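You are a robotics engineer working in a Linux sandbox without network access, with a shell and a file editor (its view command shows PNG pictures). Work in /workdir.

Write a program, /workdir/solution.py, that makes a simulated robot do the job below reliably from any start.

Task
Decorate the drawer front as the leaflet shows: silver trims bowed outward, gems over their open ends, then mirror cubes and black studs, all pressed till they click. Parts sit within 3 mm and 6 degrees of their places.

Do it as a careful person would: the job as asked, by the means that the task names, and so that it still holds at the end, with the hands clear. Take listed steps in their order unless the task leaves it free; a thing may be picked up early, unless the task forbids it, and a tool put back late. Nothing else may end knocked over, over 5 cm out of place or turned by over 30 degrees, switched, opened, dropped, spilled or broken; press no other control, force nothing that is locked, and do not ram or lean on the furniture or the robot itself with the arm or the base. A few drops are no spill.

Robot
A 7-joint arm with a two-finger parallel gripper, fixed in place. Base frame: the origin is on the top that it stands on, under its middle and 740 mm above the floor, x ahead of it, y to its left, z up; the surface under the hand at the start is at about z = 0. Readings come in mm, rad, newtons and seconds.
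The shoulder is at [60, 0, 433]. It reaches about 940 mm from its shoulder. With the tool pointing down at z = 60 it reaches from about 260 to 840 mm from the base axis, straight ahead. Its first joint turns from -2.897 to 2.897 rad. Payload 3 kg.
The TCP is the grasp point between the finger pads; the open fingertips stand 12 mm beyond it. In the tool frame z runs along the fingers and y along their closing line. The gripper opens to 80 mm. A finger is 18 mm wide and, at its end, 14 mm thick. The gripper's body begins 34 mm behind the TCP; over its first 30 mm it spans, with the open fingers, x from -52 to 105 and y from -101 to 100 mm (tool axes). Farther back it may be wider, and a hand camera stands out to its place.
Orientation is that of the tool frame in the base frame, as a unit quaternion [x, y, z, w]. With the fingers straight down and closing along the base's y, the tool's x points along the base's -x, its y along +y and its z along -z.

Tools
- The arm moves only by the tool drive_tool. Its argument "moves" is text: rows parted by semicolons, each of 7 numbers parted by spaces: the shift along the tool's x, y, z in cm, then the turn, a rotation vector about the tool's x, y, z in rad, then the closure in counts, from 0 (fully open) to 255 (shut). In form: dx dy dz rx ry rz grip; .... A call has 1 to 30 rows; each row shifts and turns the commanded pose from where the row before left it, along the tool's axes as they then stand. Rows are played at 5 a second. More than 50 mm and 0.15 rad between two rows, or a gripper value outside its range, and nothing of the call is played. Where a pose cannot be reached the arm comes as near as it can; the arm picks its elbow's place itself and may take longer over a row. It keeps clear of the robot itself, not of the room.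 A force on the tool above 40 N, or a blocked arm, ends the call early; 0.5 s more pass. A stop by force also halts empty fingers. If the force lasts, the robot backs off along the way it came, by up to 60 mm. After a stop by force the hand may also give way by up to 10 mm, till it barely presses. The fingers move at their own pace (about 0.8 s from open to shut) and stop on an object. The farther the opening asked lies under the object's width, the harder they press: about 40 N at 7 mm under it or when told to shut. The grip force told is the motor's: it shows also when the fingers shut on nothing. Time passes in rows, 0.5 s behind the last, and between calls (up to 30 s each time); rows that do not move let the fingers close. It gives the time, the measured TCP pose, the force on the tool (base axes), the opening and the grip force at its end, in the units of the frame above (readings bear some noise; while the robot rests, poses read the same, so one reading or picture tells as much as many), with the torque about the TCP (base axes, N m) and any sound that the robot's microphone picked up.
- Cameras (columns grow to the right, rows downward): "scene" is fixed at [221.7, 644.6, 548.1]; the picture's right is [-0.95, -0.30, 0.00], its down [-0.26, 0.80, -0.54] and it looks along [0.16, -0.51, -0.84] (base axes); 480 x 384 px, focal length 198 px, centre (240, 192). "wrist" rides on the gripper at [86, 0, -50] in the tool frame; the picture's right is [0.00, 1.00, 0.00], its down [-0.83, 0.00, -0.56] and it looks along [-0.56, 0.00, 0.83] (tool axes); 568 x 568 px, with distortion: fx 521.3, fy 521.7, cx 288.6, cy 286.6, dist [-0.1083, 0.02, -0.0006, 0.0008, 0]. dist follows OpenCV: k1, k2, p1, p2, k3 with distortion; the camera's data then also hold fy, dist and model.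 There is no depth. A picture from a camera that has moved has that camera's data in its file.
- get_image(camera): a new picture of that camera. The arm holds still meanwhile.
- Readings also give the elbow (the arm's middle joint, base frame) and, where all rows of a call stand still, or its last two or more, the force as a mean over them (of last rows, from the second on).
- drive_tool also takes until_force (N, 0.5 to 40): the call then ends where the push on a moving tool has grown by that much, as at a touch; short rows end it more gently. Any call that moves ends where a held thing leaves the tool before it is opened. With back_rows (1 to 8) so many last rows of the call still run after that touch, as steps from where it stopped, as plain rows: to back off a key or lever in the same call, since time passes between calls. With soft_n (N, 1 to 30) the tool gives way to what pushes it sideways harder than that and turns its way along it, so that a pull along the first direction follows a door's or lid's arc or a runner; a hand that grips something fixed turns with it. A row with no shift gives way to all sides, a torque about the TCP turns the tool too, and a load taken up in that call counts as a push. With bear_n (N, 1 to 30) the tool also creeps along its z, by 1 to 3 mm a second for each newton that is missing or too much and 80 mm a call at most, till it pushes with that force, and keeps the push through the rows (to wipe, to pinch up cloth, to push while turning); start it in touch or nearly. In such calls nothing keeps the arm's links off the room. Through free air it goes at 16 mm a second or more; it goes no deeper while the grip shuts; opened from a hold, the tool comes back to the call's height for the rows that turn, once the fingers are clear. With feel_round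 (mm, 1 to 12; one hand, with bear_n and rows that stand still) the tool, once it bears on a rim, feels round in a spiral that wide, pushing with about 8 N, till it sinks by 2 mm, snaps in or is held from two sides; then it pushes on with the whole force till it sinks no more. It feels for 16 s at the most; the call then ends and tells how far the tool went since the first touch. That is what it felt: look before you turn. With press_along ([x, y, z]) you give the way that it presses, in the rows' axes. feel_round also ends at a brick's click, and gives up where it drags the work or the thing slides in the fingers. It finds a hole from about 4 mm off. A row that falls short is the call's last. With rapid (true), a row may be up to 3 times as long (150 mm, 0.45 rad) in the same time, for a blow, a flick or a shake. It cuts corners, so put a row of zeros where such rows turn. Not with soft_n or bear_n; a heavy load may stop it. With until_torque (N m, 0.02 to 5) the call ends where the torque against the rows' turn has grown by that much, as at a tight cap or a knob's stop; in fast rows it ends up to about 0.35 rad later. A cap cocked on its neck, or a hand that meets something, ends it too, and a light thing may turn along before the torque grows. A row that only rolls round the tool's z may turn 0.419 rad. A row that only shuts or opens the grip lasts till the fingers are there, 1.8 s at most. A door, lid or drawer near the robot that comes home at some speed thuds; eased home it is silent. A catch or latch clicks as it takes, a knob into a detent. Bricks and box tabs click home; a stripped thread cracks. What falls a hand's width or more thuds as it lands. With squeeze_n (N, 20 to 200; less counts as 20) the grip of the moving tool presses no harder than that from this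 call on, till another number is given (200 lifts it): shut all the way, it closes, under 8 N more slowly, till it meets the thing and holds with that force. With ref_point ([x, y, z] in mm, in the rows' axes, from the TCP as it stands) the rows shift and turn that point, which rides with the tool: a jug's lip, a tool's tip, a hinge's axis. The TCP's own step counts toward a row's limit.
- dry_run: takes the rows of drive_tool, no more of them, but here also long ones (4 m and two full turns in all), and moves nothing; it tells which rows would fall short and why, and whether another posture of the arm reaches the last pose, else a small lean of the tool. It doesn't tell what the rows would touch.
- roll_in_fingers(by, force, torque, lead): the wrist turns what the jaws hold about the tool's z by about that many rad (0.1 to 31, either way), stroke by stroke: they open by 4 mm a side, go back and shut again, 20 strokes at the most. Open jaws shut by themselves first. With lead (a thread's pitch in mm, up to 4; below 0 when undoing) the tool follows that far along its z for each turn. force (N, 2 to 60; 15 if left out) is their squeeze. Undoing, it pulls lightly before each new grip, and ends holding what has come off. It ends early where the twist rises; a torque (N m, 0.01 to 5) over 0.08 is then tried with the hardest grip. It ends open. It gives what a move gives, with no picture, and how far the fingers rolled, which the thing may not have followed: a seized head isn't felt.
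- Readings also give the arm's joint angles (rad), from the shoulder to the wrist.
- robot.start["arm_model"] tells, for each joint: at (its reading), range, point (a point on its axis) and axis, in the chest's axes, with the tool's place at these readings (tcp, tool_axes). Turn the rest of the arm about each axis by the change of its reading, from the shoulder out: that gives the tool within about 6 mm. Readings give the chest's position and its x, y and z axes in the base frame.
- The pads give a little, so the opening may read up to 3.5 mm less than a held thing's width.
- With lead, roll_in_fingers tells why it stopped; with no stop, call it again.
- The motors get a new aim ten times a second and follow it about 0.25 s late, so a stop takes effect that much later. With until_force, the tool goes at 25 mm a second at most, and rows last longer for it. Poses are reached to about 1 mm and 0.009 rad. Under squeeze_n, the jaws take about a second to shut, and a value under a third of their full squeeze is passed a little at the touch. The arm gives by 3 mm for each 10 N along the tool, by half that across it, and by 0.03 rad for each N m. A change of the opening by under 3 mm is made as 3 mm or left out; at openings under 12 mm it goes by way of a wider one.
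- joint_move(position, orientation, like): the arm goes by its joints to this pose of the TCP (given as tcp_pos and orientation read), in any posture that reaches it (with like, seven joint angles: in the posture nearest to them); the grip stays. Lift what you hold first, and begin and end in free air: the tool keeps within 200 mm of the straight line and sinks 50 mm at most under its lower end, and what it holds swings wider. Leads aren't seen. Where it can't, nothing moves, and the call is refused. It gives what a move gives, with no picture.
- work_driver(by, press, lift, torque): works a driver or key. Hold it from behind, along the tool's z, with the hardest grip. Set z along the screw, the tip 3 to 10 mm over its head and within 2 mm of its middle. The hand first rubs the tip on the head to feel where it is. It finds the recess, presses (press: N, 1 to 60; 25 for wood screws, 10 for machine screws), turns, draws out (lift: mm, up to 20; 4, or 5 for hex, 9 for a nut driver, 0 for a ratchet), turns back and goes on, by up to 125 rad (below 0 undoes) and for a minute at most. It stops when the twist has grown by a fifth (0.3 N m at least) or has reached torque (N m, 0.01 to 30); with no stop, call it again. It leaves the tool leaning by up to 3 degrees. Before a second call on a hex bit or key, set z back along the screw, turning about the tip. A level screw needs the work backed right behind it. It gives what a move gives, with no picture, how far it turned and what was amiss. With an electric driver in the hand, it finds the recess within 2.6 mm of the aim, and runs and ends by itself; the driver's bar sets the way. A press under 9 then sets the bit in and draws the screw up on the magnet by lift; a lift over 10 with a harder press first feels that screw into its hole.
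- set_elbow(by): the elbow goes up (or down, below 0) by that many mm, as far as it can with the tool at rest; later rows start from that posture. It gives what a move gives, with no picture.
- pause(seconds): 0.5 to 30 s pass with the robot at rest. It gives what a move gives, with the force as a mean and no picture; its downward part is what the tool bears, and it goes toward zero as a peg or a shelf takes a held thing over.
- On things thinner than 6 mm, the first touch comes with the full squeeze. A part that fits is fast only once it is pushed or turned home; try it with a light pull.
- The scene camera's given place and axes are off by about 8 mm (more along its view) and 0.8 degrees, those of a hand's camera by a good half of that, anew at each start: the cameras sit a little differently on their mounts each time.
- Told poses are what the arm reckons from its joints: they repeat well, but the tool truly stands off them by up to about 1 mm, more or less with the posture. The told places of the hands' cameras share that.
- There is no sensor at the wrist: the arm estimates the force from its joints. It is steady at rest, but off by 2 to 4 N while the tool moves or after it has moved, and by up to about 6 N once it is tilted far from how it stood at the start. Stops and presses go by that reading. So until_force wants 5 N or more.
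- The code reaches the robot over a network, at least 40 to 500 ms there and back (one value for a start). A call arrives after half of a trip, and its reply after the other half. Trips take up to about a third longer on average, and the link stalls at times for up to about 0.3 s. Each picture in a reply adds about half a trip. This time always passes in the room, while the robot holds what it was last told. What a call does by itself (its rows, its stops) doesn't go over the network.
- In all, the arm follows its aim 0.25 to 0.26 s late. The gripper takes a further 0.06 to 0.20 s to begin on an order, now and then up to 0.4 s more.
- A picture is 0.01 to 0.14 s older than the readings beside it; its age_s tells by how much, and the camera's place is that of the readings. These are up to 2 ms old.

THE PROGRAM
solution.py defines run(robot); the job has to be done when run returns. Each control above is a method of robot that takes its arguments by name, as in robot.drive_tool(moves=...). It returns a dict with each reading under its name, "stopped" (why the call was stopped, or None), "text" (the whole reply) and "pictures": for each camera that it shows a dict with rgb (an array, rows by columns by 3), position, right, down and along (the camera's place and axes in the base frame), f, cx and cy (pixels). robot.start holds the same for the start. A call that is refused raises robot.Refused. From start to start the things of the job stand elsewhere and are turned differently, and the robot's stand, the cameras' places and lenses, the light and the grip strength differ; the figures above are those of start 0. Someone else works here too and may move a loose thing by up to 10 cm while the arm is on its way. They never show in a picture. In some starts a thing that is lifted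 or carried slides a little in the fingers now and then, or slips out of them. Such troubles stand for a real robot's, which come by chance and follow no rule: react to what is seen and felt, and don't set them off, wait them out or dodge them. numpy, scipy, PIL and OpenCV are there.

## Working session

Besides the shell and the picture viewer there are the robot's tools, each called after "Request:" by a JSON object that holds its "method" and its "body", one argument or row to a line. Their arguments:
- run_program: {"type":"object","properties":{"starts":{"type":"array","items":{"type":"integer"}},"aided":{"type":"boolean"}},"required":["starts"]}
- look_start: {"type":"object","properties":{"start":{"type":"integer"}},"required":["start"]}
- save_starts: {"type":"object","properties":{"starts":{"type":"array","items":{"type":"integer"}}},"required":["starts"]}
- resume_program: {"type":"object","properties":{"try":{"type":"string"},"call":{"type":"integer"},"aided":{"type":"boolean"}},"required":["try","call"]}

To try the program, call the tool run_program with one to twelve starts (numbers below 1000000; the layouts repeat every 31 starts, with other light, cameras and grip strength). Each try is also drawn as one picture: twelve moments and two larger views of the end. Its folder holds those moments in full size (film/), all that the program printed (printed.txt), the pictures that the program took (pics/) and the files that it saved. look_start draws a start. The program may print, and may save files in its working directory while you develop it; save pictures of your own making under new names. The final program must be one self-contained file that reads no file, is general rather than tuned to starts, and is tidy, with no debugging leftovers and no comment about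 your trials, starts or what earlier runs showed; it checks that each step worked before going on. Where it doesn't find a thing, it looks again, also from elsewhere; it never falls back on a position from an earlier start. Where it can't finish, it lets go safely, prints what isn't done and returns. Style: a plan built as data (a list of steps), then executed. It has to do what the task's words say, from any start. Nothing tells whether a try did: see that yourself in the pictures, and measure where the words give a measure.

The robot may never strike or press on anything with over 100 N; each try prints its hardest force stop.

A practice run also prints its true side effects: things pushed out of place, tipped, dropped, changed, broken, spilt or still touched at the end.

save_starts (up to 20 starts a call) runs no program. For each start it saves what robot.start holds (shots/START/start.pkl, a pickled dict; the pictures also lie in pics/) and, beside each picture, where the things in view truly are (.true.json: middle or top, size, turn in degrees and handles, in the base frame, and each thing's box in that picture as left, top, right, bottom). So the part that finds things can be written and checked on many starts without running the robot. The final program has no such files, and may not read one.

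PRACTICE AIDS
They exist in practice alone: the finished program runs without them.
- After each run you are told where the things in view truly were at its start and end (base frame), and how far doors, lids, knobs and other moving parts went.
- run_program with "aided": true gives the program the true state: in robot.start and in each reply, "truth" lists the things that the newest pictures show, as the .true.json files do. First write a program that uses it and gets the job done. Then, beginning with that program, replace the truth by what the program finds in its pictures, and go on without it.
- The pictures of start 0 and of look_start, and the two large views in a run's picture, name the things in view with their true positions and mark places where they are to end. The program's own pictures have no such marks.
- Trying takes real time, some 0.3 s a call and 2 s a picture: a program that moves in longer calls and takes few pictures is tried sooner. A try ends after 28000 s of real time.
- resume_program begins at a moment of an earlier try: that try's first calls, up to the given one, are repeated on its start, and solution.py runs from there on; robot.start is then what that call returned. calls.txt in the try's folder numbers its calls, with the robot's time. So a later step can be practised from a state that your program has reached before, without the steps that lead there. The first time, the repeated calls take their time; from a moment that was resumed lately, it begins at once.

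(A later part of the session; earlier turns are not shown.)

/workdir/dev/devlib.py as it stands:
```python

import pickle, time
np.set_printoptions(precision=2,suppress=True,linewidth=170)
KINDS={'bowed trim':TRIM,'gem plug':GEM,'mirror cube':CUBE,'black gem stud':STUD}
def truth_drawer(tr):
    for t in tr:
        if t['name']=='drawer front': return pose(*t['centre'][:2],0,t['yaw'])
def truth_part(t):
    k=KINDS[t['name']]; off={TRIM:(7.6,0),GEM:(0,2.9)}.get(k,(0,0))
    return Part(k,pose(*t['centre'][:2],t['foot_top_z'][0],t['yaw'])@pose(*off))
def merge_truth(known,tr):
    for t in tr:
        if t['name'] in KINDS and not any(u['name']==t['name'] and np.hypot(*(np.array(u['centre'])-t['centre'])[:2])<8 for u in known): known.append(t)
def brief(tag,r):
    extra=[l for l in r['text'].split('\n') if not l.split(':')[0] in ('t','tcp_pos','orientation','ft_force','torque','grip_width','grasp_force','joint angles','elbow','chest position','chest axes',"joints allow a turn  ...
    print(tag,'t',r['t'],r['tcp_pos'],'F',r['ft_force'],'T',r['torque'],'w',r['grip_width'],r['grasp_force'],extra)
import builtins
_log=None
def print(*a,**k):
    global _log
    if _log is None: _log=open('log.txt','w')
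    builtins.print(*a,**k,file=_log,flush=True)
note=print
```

```bash
cd /workdir; cat runs/013_start7/log.txt | head -150; wc -l src/*.py dev/devlib.py
```

```text
calibrated (array([-4.56,  4.73, -0.51,  3.61, -0.18,  0.33, -0.35, -0.36,  0.4 ]), np.float64(0.39296530810393937), 938) [260.69 294.6 ] -90.0117131453464 [1.02 0.99 0.99]
search [('gem', array([407., 114.,  10.]), np.True_), ('gem', array([306., 140.,  10.]), np.True_), ('stud', array([361., -20.,  10.]), np.True_), ('trim', array([307., -24.,  10.]), np.True_), ('cube', array([132., 169.,  10.]), np.True_), ('cube', array([190., 150.,  10.]), np.True_), ('gem', array([ -0., 135.,  10.]), np.True_), ('cube', array([-62., 154.,  10.]), np.True_), ('trim', array([-292.,  -26.,   10.]), np.True_), ('cube', array([-234.,  156.,   10.]), np.True_), ('gem', array([-422.,   75.,   10.]), np.True_), ('stud', array([-370.,   -9.,   10.]), np.True_)]
STEP the right trim 28.5
inspect trim 0 0.7 [236.91 -13.3   10.  ] -86.0
pick trim grasp [236.91 -13.3   27.  ] yaw 184 z [-0.44 -0.03 -0.9 ] open 44 cost 3.24
shut t 62.3 [237.2, -13.0, 26.9] F [0.0, 0.1, 0.7] T [0.01, -0.05, 0.04] w 27.9 28.2 ['mean force: [0.08, 0.06, 0.72]']
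over [-0.16 -0.34 14.9 ] t 71.8 [260.8, 114.8, 57.8] F [0.1, -1.3, 0.8] T [0.11, 0.06, 0.04] w 27.9 28.4 []
down [-0.56  0.06  0.  ] t 76.1 [260.4, 115.2, 42.9] F [-1.3, -0.6, -0.8] T [0.08, 0.05, 0.09] w 27.9 28.0 ["stopped in row 17: the force on the tool changed by as much as was asked; the commanded pose now lies on the row's line, as far along as the tool got"]
  press -0.1 t 77.7 [260.4, 115.2, 42.8] F [-2.3, -0.1, 7.5] T [0.04, 0.1, 0.1] w 27.9 27.2 ['mean force: [-2.4, -0.45, 7.07]']
  press -0.1 t 79.2 [260.5, 115.2, 42.8] F [-3.9, -0.3, 18.0] T [0.07, 0.03, 0.03] w 27.9 28.2 ['mean force: [-4.29, -0.46, 18.57]']
  press -0.1 t 80.8 [260.7, 115.2, 42.8] F [-5.4, -0.5, 26.0] T [0.1, 0.09, 0.2] w 27.9 28.3 ['mean force: [-5.42, -0.59, 26.04]']
  press -0.2 t 82.3 [260.8, 115.2, 42.7] F [-2.8, -0.8, 28.6] T [0.09, 0.07, 0.19] w 27.9 28.3 ['mean force: [-2.97, -0.75, 28.82]']
  press -0.6 t 83.7 [261.0, 115.2, 42.3] F [-3.3, -0.7, 32.3] T [0.07, 0.04, 0.18] w 27.9 28.6 ['mean force: [-3.45, -0.63, 32.25]']
top 0.1 t 95.4 [259.7, 115.4, 64.9] F [-0.4, -0.9, -0.7] T [-0.02, 0.22, 0.03] w 0.0 21.9 ["stopped in row 16: the force on the tool changed by as much as was asked; the commanded pose now lies on the row's line, as far along as the tool got"]
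  press -0.1 t 97.0 [259.9, 115.4, 64.7] F [-1.5, -0.9, 6.7] T [-0.02, 0.24, 0.03] w 0.0 21.8 ['mean force: [-1.58, -0.87, 6.73]']
  press -0.2 t 98.6 [260.0, 115.4, 64.6] F [-2.7, -0.7, 15.0] T [-0.02, 0.23, 0.03] w 0.0 22.2 ['mean force: [-2.93, -0.72, 14.72]']
  press -0.4 t 100.2 [260.0, 115.4, 64.4] F [-3.2, -3.3, 25.7] T [-0.04, 0.2, 0.03] w 0.0 22.2 ['mean force: [-3.27, -3.29, 25.82]']
  press -0.4 t 101.8 [260.2, 115.4, 64.4] F [-4.6, -2.8, 33.8] T [-0.03, 0.2, 0.02] w 0.0 22.1 ['mean force: [-4.61, -2.89, 33.96]']
RESULT the right trim NO CLICK
STEP the left trim 103.6
inspect trim 0 0.75 [234.52 586.43  10.  ] -94.3
pick trim grasp [234.52 586.43  27.  ] yaw 356 z [ 0. -0. -1.] open 44 cost 0.35
shut t 122.1 [234.5, 586.7, 27.0] F [1.6, -1.6, 0.3] T [0.23, 0.15, 0.21] w 27.9 28.1 ['mean force: [1.49, -1.36, 0.95]']
over [ 0.23  0.17 14.8 ] t 133.8 [261.0, 474.1, 57.8] F [0.6, -0.2, 1.0] T [0.12, 0.09, 0.12] w 27.9 28.3 []
down [-0.27  0.87  0.2 ] t 138.0 [260.5, 474.8, 43.2] F [0.4, -1.9, 6.4] T [0.04, 0.09, 0.14] w 27.9 27.9 []
  press 0.2 t 139.5 [260.9, 475.0, 43.2] F [0.1, -1.0, 9.8] T [-0.04, -0.06, 0.24] w 27.9 28.2 ['mean force: [0.18, -1.38, 10.23]']
  press 0.1 t 141.1 [261.0, 475.2, 43.1] F [0.6, -6.3, 18.1] T [-0.05, 0.02, 0.18] w 27.9 28.2 ['mean force: [-0.26, -6.36, 18.67]']
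  press 0.1 t 142.7 [261.2, 475.4, 43.1] F [-3.1, -6.7, 23.5] T [-0.06, 0.15, 0.19] w 27.9 28.1 ['mean force: [-2.49, -6.74, 23.42]']
  press 0.1 t 144.3 [261.3, 475.5, 43.1] F [-2.2, -9.8, 28.9] T [-0.1, 0.1, 0.23] w 27.9 27.7 ['mean force: [-1.97, -10.28, 28.93]']
  press -0.0 t 145.6 [261.4, 475.6, 43.0] F [-3.7, -9.9, 30.8] T [-0.07, 0.07, 0.16] w 27.9 27.9 ['mean force: [-3.72, -9.78, 31.06]']
top 0.2 t 156.9 [260.9, 474.4, 62.3] F [0.2, -2.5, 0.4] T [0.33, 0.0, 0.15] w 0.0 21.8 ["stopped in row 17: the force on the tool changed by as much as was asked; the commanded pose now lies on the row's line, as far along as the tool got"]
  press 0.1 t 158.5 [260.9, 474.4, 62.2] F [-0.6, -3.9, 5.3] T [0.25, -0.03, 0.15] w 0.0 21.9 ['mean force: [-0.58, -3.94, 5.36]']
  press 0.1 t 160.0 [260.9, 474.5, 62.2] F [-1.8, -6.8, 13.0] T [0.21, 0.0, 0.13] w 0.0 21.7 ['mean force: [-1.87, -6.98, 13.17]']
  press 0.1 t 161.6 [261.0, 474.6, 62.2] F [-1.0, -6.9, 17.2] T [0.19, -0.01, 0.14] w 0.0 21.8 ['mean force: [-0.95, -6.96, 17.33]']
  press 0.0 t 163.2 [261.0, 474.7, 62.1] F [-1.6, -9.0, 22.3] T [0.17, 0.01, 0.1] w 0.0 21.9 ['mean force: [-1.75, -8.88, 22.39]']
  press 0.0 t 164.7 [261.1, 474.8, 62.1] F [-2.9, -11.7, 30.1] T [0.12, 0.02, 0.09] w 0.0 22.1 ['mean force: [-2.99, -11.88, 30.28]']
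  press 0.0 t 166.3 [261.2, 475.0, 62.1] F [-3.4, -13.0, 32.5] T [0.15, 0.01, 0.07] w 0.0 21.5 ['mean force: [-3.4, -12.76, 32.77]']
  press -0.1 t 167.7 [261.3, 475.1, 62.0] F [-3.8, -13.9, 35.4] T [0.13, 0.02, 0.05] w 0.0 21.6 ['mean force: [-3.81, -13.71, 35.29]']
RESULT the left trim NO CLICK
STEP the far right gem 169.4
inspect gem 1 0.83 [400.72 -11.98  10.  ] -25.9
pick gem grasp [404.02 -16.87  35.5 ] yaw 304 z [-0.1   0.14 -0.98] open 56 cost 0.95
shut t 186.6 [404.3, -16.8, 35.2] F [0.7, -0.5, -0.7] T [0.09, 0.24, 0.04] w 38.8 28.3 ['mean force: [0.58, -0.48, -0.28]']
over [ 0.14 -0.05 14.3 ] t 196.5 [331.2, 131.8, 65.5] F [0.1, -1.8, 0.5] T [0.25, 0.04, 0.02] w 38.8 28.0 []
down [0.64 0.65 1.1 ] t 200.6 [331.7, 132.5, 52.3] F [-0.5, -0.1, 1.8] T [0.06, 0.1, 0.02] w 38.8 28.2 ["stopped in row 17: the force on the tool changed by as much as was asked; the commanded pose now lies on the row's line, as far along as the tool got"]
  press 0.8 t 202.1 [331.4, 132.3, 52.0] F [-0.6, 0.7, 6.0] T [0.06, 0.04, 0.07] w 38.8 28.5 ['mean force: [-0.5, 0.64, 5.99]']
  press -0.2 t 203.7 [331.3, 132.5, 51.0] F [-4.1, -0.7, 13.5] T [0.13, 0.12, 0.02] w 38.8 28.4 ['mean force: [-4.36, -0.83, 13.33]', 'heard: snap']
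RESULT the far right gem clicked
STEP the near right gem 208.3
inspect gem 1 0.85 [396.67 293.83  10.  ] -20.0
pick gem grasp [400.46 289.31  35.5 ] yaw 130 z [-0.11  0.13 -0.98] open 56 cost 2.71
shut t 224.4 [400.3, 289.3, 35.1] F [0.9, -1.7, 0.9] T [0.14, 0.13, 0.17] w 38.8 28.0 ['mean force: [1.01, -1.65, 0.9]']
over [-0.16  0.11 15.  ] t 234.4 [201.9, 131.9, 66.1] F [-0.2, -2.1, -0.6] T [0.18, 0.02, 0.16] w 38.8 27.8 []
down [-0.66  0.01 11.8 ] t 236.4 [201.4, 131.8, 62.9] F [0.7, -2.5, 0.3] T [0.36, 0.0, 0.04] w 38.8 28.3 ["stopped in row 6: the force on the tool changed by as much as was asked; the commanded pose now lies on the row's line, as far along as the tool got"]
  press 11.6 t 237.9 [201.4, 131.9, 62.7] F [1.0, -2.9, 6.8] T [0.36, 0.0, 0.04] w 38.8 28.3 ['mean force: [1.0, -2.88, 6.76]']
  press 11.3 t 239.5 [201.6, 132.1, 62.4] F [1.6, -3.3, 16.6] T [0.34, 0.01, 0.06] w 38.8 28.0 ['mean force: [1.63, -3.53, 16.11]']
  press 4.3 t 241.1 [202.5, 132.6, 55.4] F [1.7, 0.1, 0.0] T [0.24, 0.02, 0.09] w 38.8 28.0 ['mean force: [2.15, -1.57, 11.62]']
  press 2.2 t 242.7 [202.4, 132.4, 53.3] F [1.7, 0.7, 1.6] T [0.27, -0.05, 0.09] w 38.8 28.1 ['mean force: [1.77, 0.91, 1.91]']
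  press 0.6 t 244.2 [202.3, 132.5, 51.7] F [1.7, 1.2, 4.3] T [0.2, -0.07, 0.09] w 38.8 28.2 ['mean force: [1.62, 1.29, 4.35]']
  press -0.5 t 245.8 [202.5, 132.1, 50.6] F [2.3, 0.1, 9.3] T [0.16, 0.0, 0.08] w 38.8 27.4 ['mean force: [2.41, 0.61, 8.41]', 'heard: snap']
RESULT the near right gem clicked
STEP the far left gem 250.3
inspect gem 1 0.71 [335.56 717.73  10.  ] -1.9
pick gem grasp [340.58 714.62  35.5 ] yaw 148 z [-0.  0. -1.] open 56 cost 0.31
shut t 266.7 [340.4, 714.5, 35.3] F [1.0, -2.0, 0.9] T [0.25, 0.08, 0.23] w 38.8 28.7 ['mean force: [0.99, -1.84, 0.9]']
over [-0.74 -0.33 15.3 ] t 277.5 [330.2, 457.1, 66.6] F [2.1, -1.3, -0.3] T [0.12, 0.29, 0.1] w 38.8 28.1 []
down [0.26 0.17 1.2 ] t 281.5 [331.2, 457.6, 52.5] F [1.0, -2.0, 2.3] T [0.25, 0.16, 0.1] w 38.8 27.8 ["stopped in row 16: the force on the tool changed by as much as was asked; the commanded pose now lies on the row's line, as far along as the tool got"]
  press 1.1 t 283.1 [331.1, 457.5, 52.4] F [2.2, -1.9, 5.9] T [0.27, 0.22, 0.11] w 38.8 27.7 ['mean force: [2.18, -1.75, 5.93]']
  press -0.2 t 284.6 [331.4, 457.8, 51.1] F [0.3, -1.5, 10.9] T [0.2, 0.18, 0.15] w 38.8 27.4 ['mean force: [0.46, -1.67, 10.64]', 'heard: snap']
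RESULT the far left gem clicked
STEP the near left gem 288.8
inspect gem 1 0.82 [ 374.72 -113.06   10.  ] 9.1
pick gem grasp [ 380.23 -115.17   35.5 ] yaw 159 z [-0.16  0.06 -0.98] open 56 cost 0.28
shut t 309.6 [380.1, -114.8, 34.9] F [1.5, -0.4, 1.5] T [-0.07, 0.13, 0.04] w 38.8 27.8 ['mean force: [1.26, -0.6, 1.51]']
over [ 0.13 -0.16 14.6 ] t 319.7 [202.1, 457.3, 65.5] F [-0.7, -2.4, -0.8] T [0.24, -0.1, 0.03] w 38.8 28.0 []
down [0.73 0.44 1.1 ] t 323.8 [202.7, 457.9, 52.0] F [0.1, -2.1, 3.2] T [0.23, 0.0, 0.12] w 38.8 28.5 ["stopped in row 17: the force on the tool changed by as much as was asked; the commanded pose now lies on the row's line, as far along as the tool got"]
  press 0.9 t 325.3 [202.5, 457.8, 51.8] F [0.1, -2.7, 7.2] T [0.23, 0.11, 0.1] w 38.8 28.0 ['mean force: [-0.1, -2.68, 7.12]']
  press -0.3 t 326.9 [202.8, 457.8, 50.6] F [0.2, -3.3, 11.9] T [0.12, 0.07, 0.02] w 38.8 28.0 ['mean force: [0.32, -3.38, 12.17]', 'heard: snap']
RESULT the near left gem clicked
STEP the right cube 331.1
inspect cube 2 0.85 [414.7 356.9  10. ] -46.7
pick cube grasp [414.7  356.9   33.13] yaw 133 z [ 0.12 -0.13 -0.98] open 40.6 cost 0.42
shut t 348.6 [414.7, 357.1, 32.9] F [0.6, -1.4, 1.2] T [0.27, 0.09, 0.13] w 24.1 28.3 ['mean force: [0.8, -1.21, 1.27]']
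over [-0.28 -0.05 14.7 ] t 357.6 [260.5, 282.0, 63.6] F [0.5, -3.4, 0.7] T [0.36, 0.08, 0.1] w 24.1 27.6 []
down [-0.48  0.05  1.2 ] t 361.8 [260.3, 282.1, 50.1] F [2.0, -2.6, -0.4] T [0.22, 0.2, 0.14] w 24.1 28.1 ["stopped in row 17: the force on the tool changed by as much as was asked; the commanded pose now lies on the row's line, as far along as the tool got"]
  press 1.0 t 363.4 [260.4, 282.2, 49.9] F [1.3, -3.4, 7.3] T [0.15, 0.22, 0.17] w 24.1 28.5 ['mean force: [1.56, -3.55, 6.06]']
  press 0.8 t 364.9 [260.5, 282.3, 49.7] F [0.5, -5.7, 15.7] T [0.13, 0.24, 0.17] w 24.1 27.9 ['mean force: [0.38, -5.99, 15.85]']
  press -0.3 t 366.5 [260.5, 282.0, 48.6] F [-0.9, -7.2, 21.3] T [0.21, 0.26, 0.23] w 24.1 28.0 ['mean force: [-0.84, -7.56, 21.36]', 'heard: snap']
RESULT the right cube clicked
STEP the left cube 370.6
inspect cube 2 0.84 [430.02 161.55  10.  ] -40.0
pick cube grasp [430.02 161.55  35.5 ] yaw 320 z [ 0. -0. -1.] open 32.6 cost 0.76
shut t 385.5 [430.2, 161.3, 35.1] F [1.4, -1.2, 1.6] T [0.12, 0.14, 0.21] w 24.1 27.8 ['mean force: [1.51, -1.23, 1.37]']
over [ 0.12 -1.   15.5 ] t 400.1 [260.8, 306.0, 66.6] F [1.2, -0.3, -1.0] T [0.09, 0.13, 0.34] w 24.1 27.6 []
down [-0.08 -0.8   1.2 ] t 404.1 [260.6, 306.2, 52.3] F [1.1, -1.4, 4.1] T [0.07, 0.18, 0.24] w 24.1 27.9 ["stopped in row 16: the force on the tool changed by as much as was asked; the commanded pose now lies on the row's line, as far along as the tool got"]
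  press -0.0 t 405.8 [260.3, 306.0, 51.1] F [-0.1, -3.9, 13.6] T [0.1, 0.03, 0.21] w 24.1 27.9 ['mean force: [0.79, -1.14, 6.76]', 'heard: snap']
RESULT the left cube clicked
STEP the far cube 409.9
inspect cube 2 0.87 [410.63 104.63  10.  ] -83.0
pick cube grasp [410.63 104.63  32.  ] yaw 7 z [ 0.  0. -1.] open 40.6 cost 0.08
shut t 427.4 [410.7, 104.7, 31.8] F [1.6, -1.1, 0.1] T [0.03, 0.26, 0.2] w 24.1 27.9 ['mean force: [1.7, -1.16, 0.14]']
over [-0.57  0.6  14.8 ] t 437.4 [285.6, 295.1, 62.6] F [0.7, -1.7, -0.1] T [0.26, -0.05, 0.15] w 24.1 27.9 []
down [0.13 0.3  1.  ] t 441.5 [286.3, 294.8, 48.8] F [0.7, -1.9, 2.2] T [0.1, 0.07, 0.2] w 24.1 27.9 ["stopped in row 17: the force on the tool changed by as much as was asked; the commanded pose now lies on the row's line, as far along as the tool got"]
  press 0.9 t 443.0 [286.3, 294.8, 48.7] F [-0.2, -2.8, 7.1] T [0.08, 0.08, 0.19] w 24.1 28.0 ['mean force: [-0.14, -2.82, 7.17]']
  press 0.8 t 444.6 [286.5, 294.9, 48.6] F [-1.3, -4.6, 16.0] T [0.04, 0.12, 0.19] w 24.1 27.2 ['mean force: [-1.51, -4.66, 15.96]']
  press 0.1 t 446.2 [286.4, 294.6, 47.9] F [-1.7, -6.8, 19.7] T [0.09, 0.16, 0.24] w 24.1 28.1 ['mean force: [-1.79, -6.7, 19.81]', 'heard: snap']
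RESULT the far cube clicked
STEP the near cube 450.3
inspect cube 2 0.88 [416.44 528.73  10.  ] -27.8
pick cube grasp [416.44 528.73  32.  ] yaw 332 z [ 0. -0. -1.] open 40.6 cost 0.43
shut t 465.9 [416.5, 529.0, 31.6] F [1.7, -0.8, 1.7] T [0.17, 0.12, 0.21] w 24.1 28.0 ['mean force: [1.81, -0.93, 1.73]']
over [-0.22  0.23 14.8 ] t 477.3 [235.0, 294.8, 62.4] F [-0.3, -2.4, 2.0] T [0.22, -0.11, 0.24] w 24.1 28.5 []
down [0.18 0.13 1.1 ] t 481.5 [235.4, 294.7, 48.7] F [0.2, -1.7, 3.9] T [0.09, 0.13, 0.22] w 24.1 27.7 ["stopped in row 17: the force on the tool changed by as much as was asked; the commanded pose now lies on the row's line, as far along as the tool got"]
  press 0.1 t 483.1 [235.2, 294.2, 47.7] F [1.1, -2.2, 6.0] T [0.13, 0.05, 0.16] w 24.1 28.0 ['mean force: [0.68, -2.07, 6.32]', 'heard: snap']
RESULT the near cube clicked
STEP the right stud 487.2
inspect stud 3 0.82 [241.   -67.44  10.  ] -90.0
pick stud grasp [241.   -67.44  25.85] yaw 180 z [-0.34  0.   -0.94] open 36 cost 2.36
shut t 507.6 [241.0, -66.9, 25.8] F [-0.9, -1.3, 0.2] T [0.09, -0.15, 0.23] w 19.0 27.9 ['mean force: [-0.88, -1.44, 0.22]']
over [ 0.31  0.13 14.7 ] t 516.7 [261.0, 214.7, 56.5] F [-0.5, 0.1, -0.3] T [-0.1, -0.08, 0.43] w 19.0 27.9 []
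down [0.11 0.13 1.  ] t 520.8 [260.8, 214.7, 42.8] F [-0.8, -1.4, 1.0] T [0.04, -0.03, 0.22] w 19.0 28.1 ["stopped in row 17: the force on the tool changed by as much as was asked; the commanded pose now lies on the row's line, as far along as the tool got"]
  press 0.8 t 522.4 [260.6, 214.8, 42.6] F [-0.9, -1.2, 9.8] T [0.05, -0.02, 0.22] w 19.0 27.7 ['mean force: [-0.22, -1.4, 9.25]']
  press -0.2 t 523.9 [260.9, 215.0, 41.6] F [-1.1, -1.0, 14.5] T [0.03, -0.02, 0.18] w 19.0 28.0 ['mean force: [-1.18, -1.22, 15.02]', 'heard: snap']
RESULT the right stud clicked
STEP the left stud 528.3
inspect stud 3 0.82 [252.02 663.75  10.  ] -90.0
pick stud grasp [252.02 663.75  24.  ] yaw 180 z [-0.  0. -1.] open 36 cost 0.00
shut t 547.0 [252.3, 663.2, 23.6] F [-0.2, -1.1, 0.3] T [0.17, -0.03, 0.23] w 19.0 28.0 ['mean force: [-0.21, -0.96, 0.45]']
over [ 0.11  0.43 14.9 ] t 558.8 [261.1, 375.0, 54.5] F [1.1, -1.3, 0.8] T [0.04, 0.11, 0.17] w 19.0 27.8 []
down [-0.19  0.03  1.1 ] t 563.2 [260.8, 374.6, 40.7] F [1.1, 0.3, 0.5] T [0.0, 0.08, 0.23] w 19.0 28.4 ["stopped in row 17: the force on the tool changed by as much as was asked; the commanded pose now lies on the row's line, as far along as the tool got"]
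  press 0.9 t 564.8 [260.8, 374.6, 40.5] F [0.3, -0.9, 6.0] T [-0.04, 0.1, 0.22] w 19.0 27.4 ['mean force: [0.3, -1.04, 5.93]']
  press 0.7 t 566.4 [260.8, 374.7, 40.3] F [-0.9, -3.7, 14.6] T [-0.04, 0.13, 0.22] w 19.0 28.4 ['mean force: [-1.01, -3.6, 14.53]']
  press -0.3 t 568.0 [261.0, 374.5, 39.3] F [-1.2, -4.5, 17.9] T [-0.18, 0.17, 0.23] w 19.0 27.8 ['mean force: [-0.98, -4.46, 18.59]', 'heard: snap']
RESULT the left stud clicked
  159 src/10_head.py
  186 src/20_kin.py
  178 src/30_arm.py
  153 src/40_vision.py
  168 src/50_parts.py
   98 src/60_plan.py
  311 src/70_job.py
   23 dev/devlib.py
 1276 total
```

View /workdir/runs/013_start7/film.png

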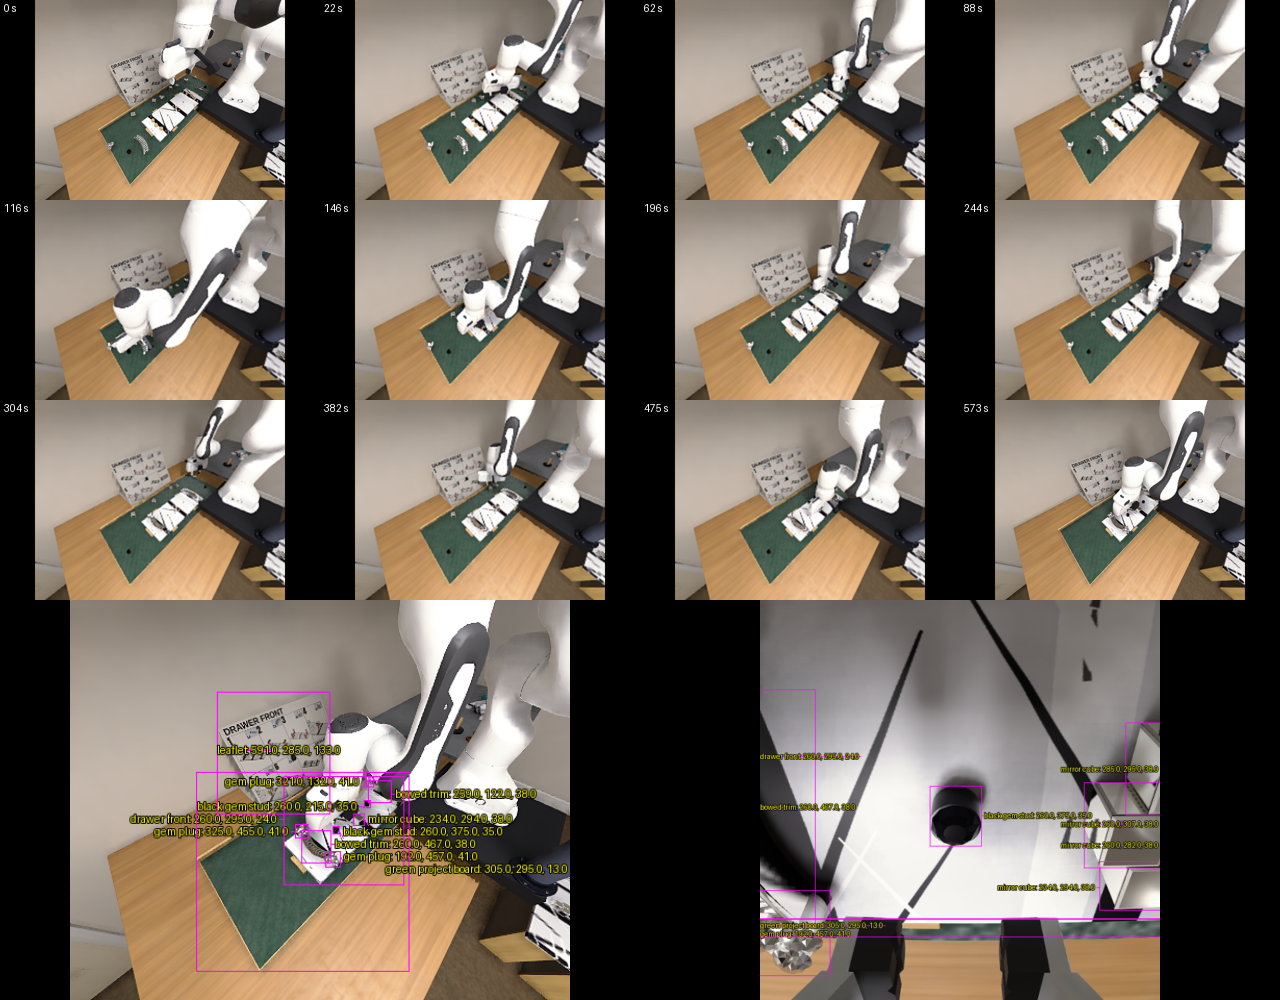

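```bash
cd /workdir; cat src/10_head.py src/20_kin.py
```

```text
"""Decorate the drawer front: trims, gems, mirror cubes and black studs, each pressed till it clicks.

Lengths are in mm, angles in degrees, forces in N. A pose is a 4 x 4 matrix in the base frame.
A part's frame has its origin under its middle. The drawer's frame lies on the table under the
drawer's middle, with x along the drawer and y toward the leaflet.
"""
import functools
import itertools
from dataclasses import dataclass

import cv2
import numpy as np
from scipy import ndimage, optimize
from scipy.spatial.transform import Rotation


class Trouble(Exception):
    """A step did not work out."""


# ---------------------------------------------------------------- geometry

UP = np.array([0.0, 0.0, 1.0])


def pose(x=0.0, y=0.0, z=0.0, yaw=0.0, pitch=0.0):
    out = np.eye(4)
    out[:3, :3] = Rotation.from_euler("ZY", [yaw, pitch], degrees=True).as_matrix()
    out[:3, 3] = x, y, z
    return out


def hand_pose(point, yaw, lean):
    """The fingers point down at this point; a positive lean raises the camera's side."""
    return pose(*point, yaw, 180 + lean)


def shifted(frame, by):
    out = frame.copy()
    out[:3, 3] += by
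    return out


def placed(frame, points):
    return np.asarray(points, float) @ frame[:3, :3].T + frame[:3, 3]


def local(frame, points):
    return (np.asarray(points, float) - frame[:3, 3]) @ frame[:3, :3]


def yaw_of(frame):
    return np.degrees(np.arctan2(frame[1, 0], frame[0, 0]))


def apart(a, b):
    """The level distance between two poses."""
    return np.linalg.norm(a[:2, 3] - b[:2, 3])


def dot(a, b):
    return (a * b).sum(-1)


def ring(radius, z, x=0.0, y=0.0, count=20):
    angle = np.arange(count) * 2 * np.pi / count
    return np.stack([x + radius * np.cos(angle), y + radius * np.sin(angle), np.full(count, z)], 1)


def square(half, z, x=0.0, y=0.0):
    return np.array([[x + a * half, y + b * half, z] for a, b in ((1, 1), (-1, 1), (-1, -1), (1, -1))])


def block(x0, x1, y0, y1, z0, z1):
    return np.array(list(itertools.product((x0, x1), (y0, y1), (z0, z1))), float)


def lattice(xs, ys, zs):
    return np.array(list(itertools.product(xs, ys, zs)), float)


# ---------------------------------------------------------------- the things of the job

BOARD_TOP, SEAT, PEG_TOP = 10.0, 26.0, 38.0
BOARD = (-435, 435, -120, 210)
DRAWER = (-225, 225, -80.5, 80.5)
SIGNS = (1, -1)

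TRIM_PLACES = [pose(179.4, 0, SEAT, 0), pose(-179.4, 0, SEAT, 180)]
GEM_PLACES = [pose(162.8 * a, 64.4 * b, SEAT) for a in SIGNS for b in SIGNS]
INNER_CUBE_PLACES = [pose(12.7 * a, 0, SEAT) for a in SIGNS]
OUTER_CUBE_PLACES = [pose(0, 25.4 * b, SEAT) for b in SIGNS]
STUD_PLACES = [pose(80 * a, 0, SEAT) for a in SIGNS]


def round_peg(x, y, radius, top_radius):
    return np.vstack([ring(radius, SEAT, x, y), ring(radius, 35, x, y), ring(top_radius, PEG_TOP, x, y)])


def square_peg(x, y):
    return np.vstack([square(4, SEAT, x, y), square(4, 35, x, y), square(2.85, PEG_TOP, x, y)])


WOODEN_PEGS = ([round_peg(179.4 * a, 0, 11.2, 9.4) for a in SIGNS]
               + [round_peg(171.8 * a, 36.05 * b, 10.3, 9.4) for a in SIGNS for b in SIGNS]
               + [square_peg(*place[:2, 3]) for place in INNER_CUBE_PLACES + OUTER_CUBE_PLACES])
METAL_PINS = [round_peg(*place[:2, 3], 3.6, 2.5) for place in GEM_PLACES + STUD_PLACES]
FIXTURES = ([block(*BOARD, 0, BOARD_TOP), block(-435, 435, 198, 210, 0, 26), block(*DRAWER, 0, SEAT),
             block(-238, 238, -31, 31, 0, 22), block(640, 1200, -600, 420, 0, 150)]
            + [block(80 * a, 142 * a, -93, 93, 0, 22) for a in SIGNS] + WOODEN_PEGS + METAL_PINS)
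ROBOT_PLATE = block(-200, 150, -125, 220, 75, 100)

LOBES = [(0.0, -11.8), (10.2, 5.9), (-10.2, 5.9)]


def trim_edge(side, z, ys):
    return np.stack([np.sqrt(90 ** 2 - ys ** 2) - 90 + 13.5 * side, ys, np.full(len(ys), z)], 1)


def trim_solids():
    cuts = np.linspace(-50.3, 50.3, 9)
    return [np.vstack([trim_edge(side, z, cuts[i:i + 2]) for side in SIGNS for z in (0, 24)]) for i in range(8)]


@dataclass(frozen=True, eq=False)
class Kind:
    name: str
    solids: list      # convex pieces, as corner points
    height: float
    turns: tuple      # the turns that leave it looking the same
    grasps: list      # (grasp point, the hand's yaw) in its frame
    width: float      # between the fingers


TRIM = Kind("trim", trim_solids(), 24, (0,), [((0, 0, 17), yaw) for yaw in (90, 270)], 28)
GEM = Kind("gem", [np.vstack([ring(13.5, 0), ring(13.5, 24.5)])]
           + [np.vstack([ring(10, 25, *lobe), ring(10, 26, *lobe), ring(5.5, 30, *lobe)]) for lobe in LOBES],
           31, (0, 120, 240),
           [(placed(pose(yaw=turn), (0, 5.9, 25.5)), turn + yaw) for turn in (0, 120, 240) for yaw in (90, 270)], 40)
CUBE = Kind("cube", [block(-12.3, 12.3, -12.3, 12.3, 0, 24.5)], 24.5, (0, 90, 180, 270),
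            [((0, 0, 22), yaw) for yaw in (0, 90, 180, 270)], 24.6)
STUD = Kind("stud", [np.vstack([ring(10, 0), ring(10, 13), ring(5.5, 18)])], 18, tuple(range(0, 360, 30)),
            [((0, 0, 14), yaw) for yaw in range(0, 360, 30)], 20)


@dataclass(eq=False)
class Part:
    kind: Kind
    pose: np.ndarray

    def solids(self):
        return [placed(self.pose, solid) for solid in self.kind.solids]

    def middle(self):
        return placed(self.pose, (0, 0, self.kind.height / 2))

    def upright(self):
        return self.pose[2, 2] > 0.9


# ---------------------------------------------------------------- the arm's shape and the room it has

SHOULDER = np.array([60.0, 0.0, 433.0])
UPPER_ARM, ELBOW_OFFSET, FOREARM, WRIST_OFFSET, HAND = 316.0, 82.5, 384.0, 88.0, 207.0
JOINT_LIMITS = np.array([[-2.862, 2.862], [-1.728, 1.728], [-2.862, 2.862], [0.105, 3.037],
                         [-2.862, 2.862], [-0.576, 3.124], [-3.648, 2.077]])
CAMERA_PLACE, CAMERA_AXIS = np.array([86.0, 0.0, -50.0]), np.array([-0.562, 0.0, 0.827])
CAMERA_DOWN_LEAN = 34


def inverse(frame, samples=240):
    """Joint angles (rad) that put the TCP at this pose, for many angles of the last joint."""
    q7 = np.linspace(*JOINT_LIMITS[6], samples)
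    x, y, z, tcp = frame[:3].T
    side = np.outer(-np.cos(q7), x) + np.outer(np.sin(q7), y)
    wrist = tcp - HAND * z - WRIST_OFFSET * side - SHOULDER
    along, across = UPPER_ARM * FOREARM - ELBOW_OFFSET ** 2, ELBOW_OFFSET * (UPPER_ARM + FOREARM)

    def angle(a, b, axis):
        return np.arctan2(dot(np.cross(a, b), axis), dot(a, b))

    with np.errstate(invalid="ignore"):
        stretch = (dot(wrist, wrist) - UPPER_ARM ** 2 - FOREARM ** 2 - 2 * ELBOW_OFFSET ** 2) / 2
        q4 = np.arctan2(across, along) + np.arccos(stretch / np.hypot(along, across))
        ahead = FOREARM + UPPER_ARM * np.cos(q4) + ELBOW_OFFSET * np.sin(q4)
        aside = -ELBOW_OFFSET - UPPER_ARM * np.sin(q4) + ELBOW_OFFSET * np.cos(q4)
        spread = np.arccos(ahead / np.hypot(dot(wrist, side), dot(wrist, z)))
        q6 = (np.arctan2(dot(wrist, side), dot(wrist, z)) + np.stack([spread, -spread]) + 1.5) % (2 * np.pi) - 1.5
        fore = np.cos(q6)[..., None] * z + np.sin(q6)[..., None] * side
        normal = (wrist - ahead[:, None] * fore) / aside[:, None]
        upper = np.cos(q4)[:, None] * fore - np.sin(q4)[:, None] * normal
        q1, q2 = np.arctan2(upper[..., 1], upper[..., 0]), np.arccos(upper[..., 2])
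    axis2, axis4 = np.stack([-np.sin(q1), np.cos(q1), 0 * q1], -1), np.cross(fore, normal)
    q3, q5 = angle(axis2, axis4, upper), angle(axis4, np.cross(side, z), fore)
    joints = np.stack(np.broadcast_arrays(q1, q2, q3, q4, q5, q6, q7), -1).reshape(-1, 7)
    mirrored = joints * [1, -1, 1, 1, 1, 1, 1]
    mirrored[:, [0, 2]] -= np.pi * np.sign(mirrored[:, [0, 2]])
    joints = np.vstack([joints, mirrored])
    return joints[limit_margin(joints) > 0.08]


def limit_margin(joints):
    return np.minimum(joints - JOINT_LIMITS[:, 0], JOINT_LIMITS[:, 1] - joints).min(-1)


class Body:
    """The arm in several postures: the TCP's poses, and balls that enclose the links."""

    def __init__(self, joints):
        cos, sin = np.cos(joints.T)[..., None], np.sin(joints.T)[..., None]
        out = cos[0] * [1, 0, 0] + sin[0] * [0, 1, 0]
        axis2, upper = np.cross(UP, out), sin[1] * out + cos[1] * UP
        axis4 = cos[2] * axis2 + sin[2] * np.cross(upper, axis2)
        bend = np.cross(axis4, upper)
        elbow, fore = SHOULDER + UPPER_ARM * upper + ELBOW_OFFSET * bend, cos[3] * upper + sin[3] * bend
        wrist = elbow + FOREARM * fore - ELBOW_OFFSET * np.cross(axis4, fore)
        axis6 = cos[4] * axis4 + sin[4] * np.cross(fore, axis4)
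        swing = np.cross(axis6, fore)
        z, side = cos[5] * fore + sin[5] * swing, sin[5] * fore - cos[5] * swing
        x, y = sin[6] * axis6 - cos[6] * side, sin[6] * side + cos[6] * axis6
        tcp = wrist + WRIST_OFFSET * side + HAND * z
        self.frames = np.tile(np.eye(4), (len(joints), 1, 1))
        self.frames[:, :3] = np.stack([x, y, z, tcp], -1)
        trunk = [(SHOULDER + 75 * a * axis2, 60) for a in SIGNS] + [(SHOULDER + d * upper, 60) for d in (120, 190)]
        elbow = [(elbow + 60 * a * axis4, 58) for a in SIGNS] + [(wrist - 290 * fore, 60)]
        links = [(wrist - 210 * fore + 20 * axis6, 60), (wrist - 130 * fore + 80 * axis6, 35),
                 (wrist - 65 * fore + 85 * axis6, 35), (wrist + 70 * axis6, 58), (wrist, 55),
                 (tcp - 232 * z, 52), (tcp - 190 * z, 52), (tcp - 135 * z, 46)]
        hand = ([(tcp - 122 * z - 62 * y, 28), (tcp - 60 * z + 92 * x, 19), (tcp - 72 * z - 36 * x, 21)]
                + [(tcp - back * z + wide * y, 28) for back in (60, 85) for wide in (-76, -38, 0, 38, 76)])
        self.trunk, self.links = self.pack(trunk), self.pack(elbow + links)
        self.lower, self.whole = self.pack(links + hand), self.pack(elbow + links + hand)

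    @staticmethod
    def pack(balls):
        return np.stack([centre for centre, _ in balls], 1), np.array([radius for _, radius in balls], float)

    def own_room(self):
        """How far the arm stays from itself and from its stand."""
        centres, radii = self.whole
        stand = [((60, 0, 100), SHOULDER, 65), ((-20, -20, 100), (60, 20, 170), 72),
                 (ROBOT_PLATE.min(0), ROBOT_PLATE.max(0), 0), ((-164, 173, 100), (-164, 173, 2000), 30)]
        gaps = [(np.linalg.norm(centres - np.clip(centres, low, high), axis=-1) - radii - thick).min(1)
                for low, high, thick in stand]
        (centres, radii), (trunk, trunk_radii) = self.lower, self.trunk
        between = np.linalg.norm(centres[:, :, None] - trunk[:, None], axis=-1) - radii[:, None] - trunk_radii
        return np.minimum.reduce(gaps + [between.min((1, 2))])


@functools.cache
def finger_points(opening):
    """Points on the fingers, in the tool frame."""
    levels = []
    for z in np.linspace(12, -34, 13):
        half, thick = np.interp(z, (-34, 12), (11, 9)), np.interp(z, (-34, -8, 12), (27, 17, 14))
        offsets = opening / 2 + np.linspace(0, thick, 6)
        levels.append(lattice(np.linspace(-half, half, 7), np.r_[offsets, -offsets], [z]))
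    return np.vstack(levels)


PALM_POINTS = np.vstack([lattice(np.linspace(-22, 22, 5), np.linspace(-101, 101, 21), [-34]),
                         lattice([-32, 32], np.linspace(-101, 101, 21), [-50, -75, -100]),
                         lattice([-52, -40], [-16, 0, 16], [-55, -70, -85]),
                         lattice([75], [-14, 0, 14], [-57]), lattice([96], [-14, 0, 14], [-42]),
                         lattice([108], [-14, 0, 14], [-62])])


class Relief:
    """How high things stand, on a grid of millimetres over the table."""

    CORNER, SHAPE = np.array([-400, -900]), (2000, 1600)

    def __init__(self, solids):
        self.heights = np.zeros(self.SHAPE, np.uint8)
        for solid in sorted(solids, key=lambda points: points[:, 2].max()):
            outline = cv2.convexHull(np.round((solid[:, :2] - self.CORNER) * 16).astype(np.int32))
            cv2.fillConvexPoly(self.heights, outline, int(round(solid[:, 2].max())), shift=4)
        self.widened = {}

    def gap(self, points, margin):
        """How high the points are above everything within the margin around them."""
        if margin not in self.widened:
            shape = cv2.MORPH_ELLIPSE if margin < 6 else cv2.MORPH_RECT
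            self.widened[margin] = cv2.dilate(self.heights, cv2.getStructuringElement(shape, (2 * margin + 1,) * 2))
        cells = np.clip(np.round(points[..., :2] - self.CORNER).astype(int), 0, np.array(self.SHAPE[::-1]) - 1)
        return points[..., 2] - self.widened[margin][cells[..., 1], cells[..., 0]]

    def shortfall(self, frame, opening):
        """How much higher the hand, opened that far, would have to be to stay clear at this pose."""
        return max(0, 1.5 - self.gap(placed(frame, finger_points(opening)), 1).min(),
                   6 - self.gap(placed(frame, PALM_POINTS), 8).min())


class World:
    """What the program knows of the room."""

    def __init__(self):
        self.drawer = None
        self.loose, self.fitted = [], []

    def relief(self, without=None):
        solids = [ROBOT_PLATE]
        if self.drawer is not None:
            solids += [placed(self.drawer, solid) for solid in FIXTURES]
        for part in self.loose + self.fitted:
            if part is not without:
                solids += part.solids()
        return Relief(solids)

    def room(self, body):
        """How much room the arm has to spare toward the table, the leaflet and the wall."""
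        centres, radii = body.links
        floor = (centres[..., 2] - radii).min(1) - 55
        centres, radii = body.whole
        if self.drawer is None:
            return np.minimum(floor, (660 - np.linalg.norm(centres[..., :2], axis=-1) - radii).min(1))
        x, y, z = local(self.drawer, centres).transpose(2, 0, 1)
        leaflet = np.maximum.reduce([(221 + 0.725 * z - y) * 0.81, z - 270, abs(x) - 225])
        return np.minimum(floor, (np.minimum(leaflet, 405 - y) - radii).min(1) - 12)

    def postures(self, frame):
        """The postures in which the arm is clear at this pose, and how strained each one is."""
        joints = inverse(frame)
        joints = joints[(joints[:, 5] < 2.3) & (joints[:, 3] > 0.6)]
        if not len(joints):
            return joints, np.zeros(0)
        body = Body(joints)
        own, room = body.own_room(), self.room(body)
        strain = (0.4 * joints[:, 2] ** 2 + 0.4 * joints[:, 4] ** 2 + 0.04 * np.maximum(0, 30 - own)
                  + 0.01 * np.maximum(0, 30 - room) + 4 * np.maximum(0, 0.3 - limit_margin(joints))
                  + np.maximum(0, 1.1 - joints[:, 3]))
        clear = (own > 8) & (room > 0)
        return joints[clear], strain[clear]

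    def strain(self, *frames):
        """The strain of the easiest posture that serves all these nearby poses."""
        joints, strain = self.postures(frames[0])
        for frame in frames[1:]:
            if not len(joints):
                break
            others, other_strain = self.postures(frame)
            near = abs(joints[:, None] - others).max(-1) < 0.45
            strain = np.maximum(strain, np.where(near, other_strain, np.inf).min(1, initial=np.inf))
        return strain.min(initial=np.inf)
```

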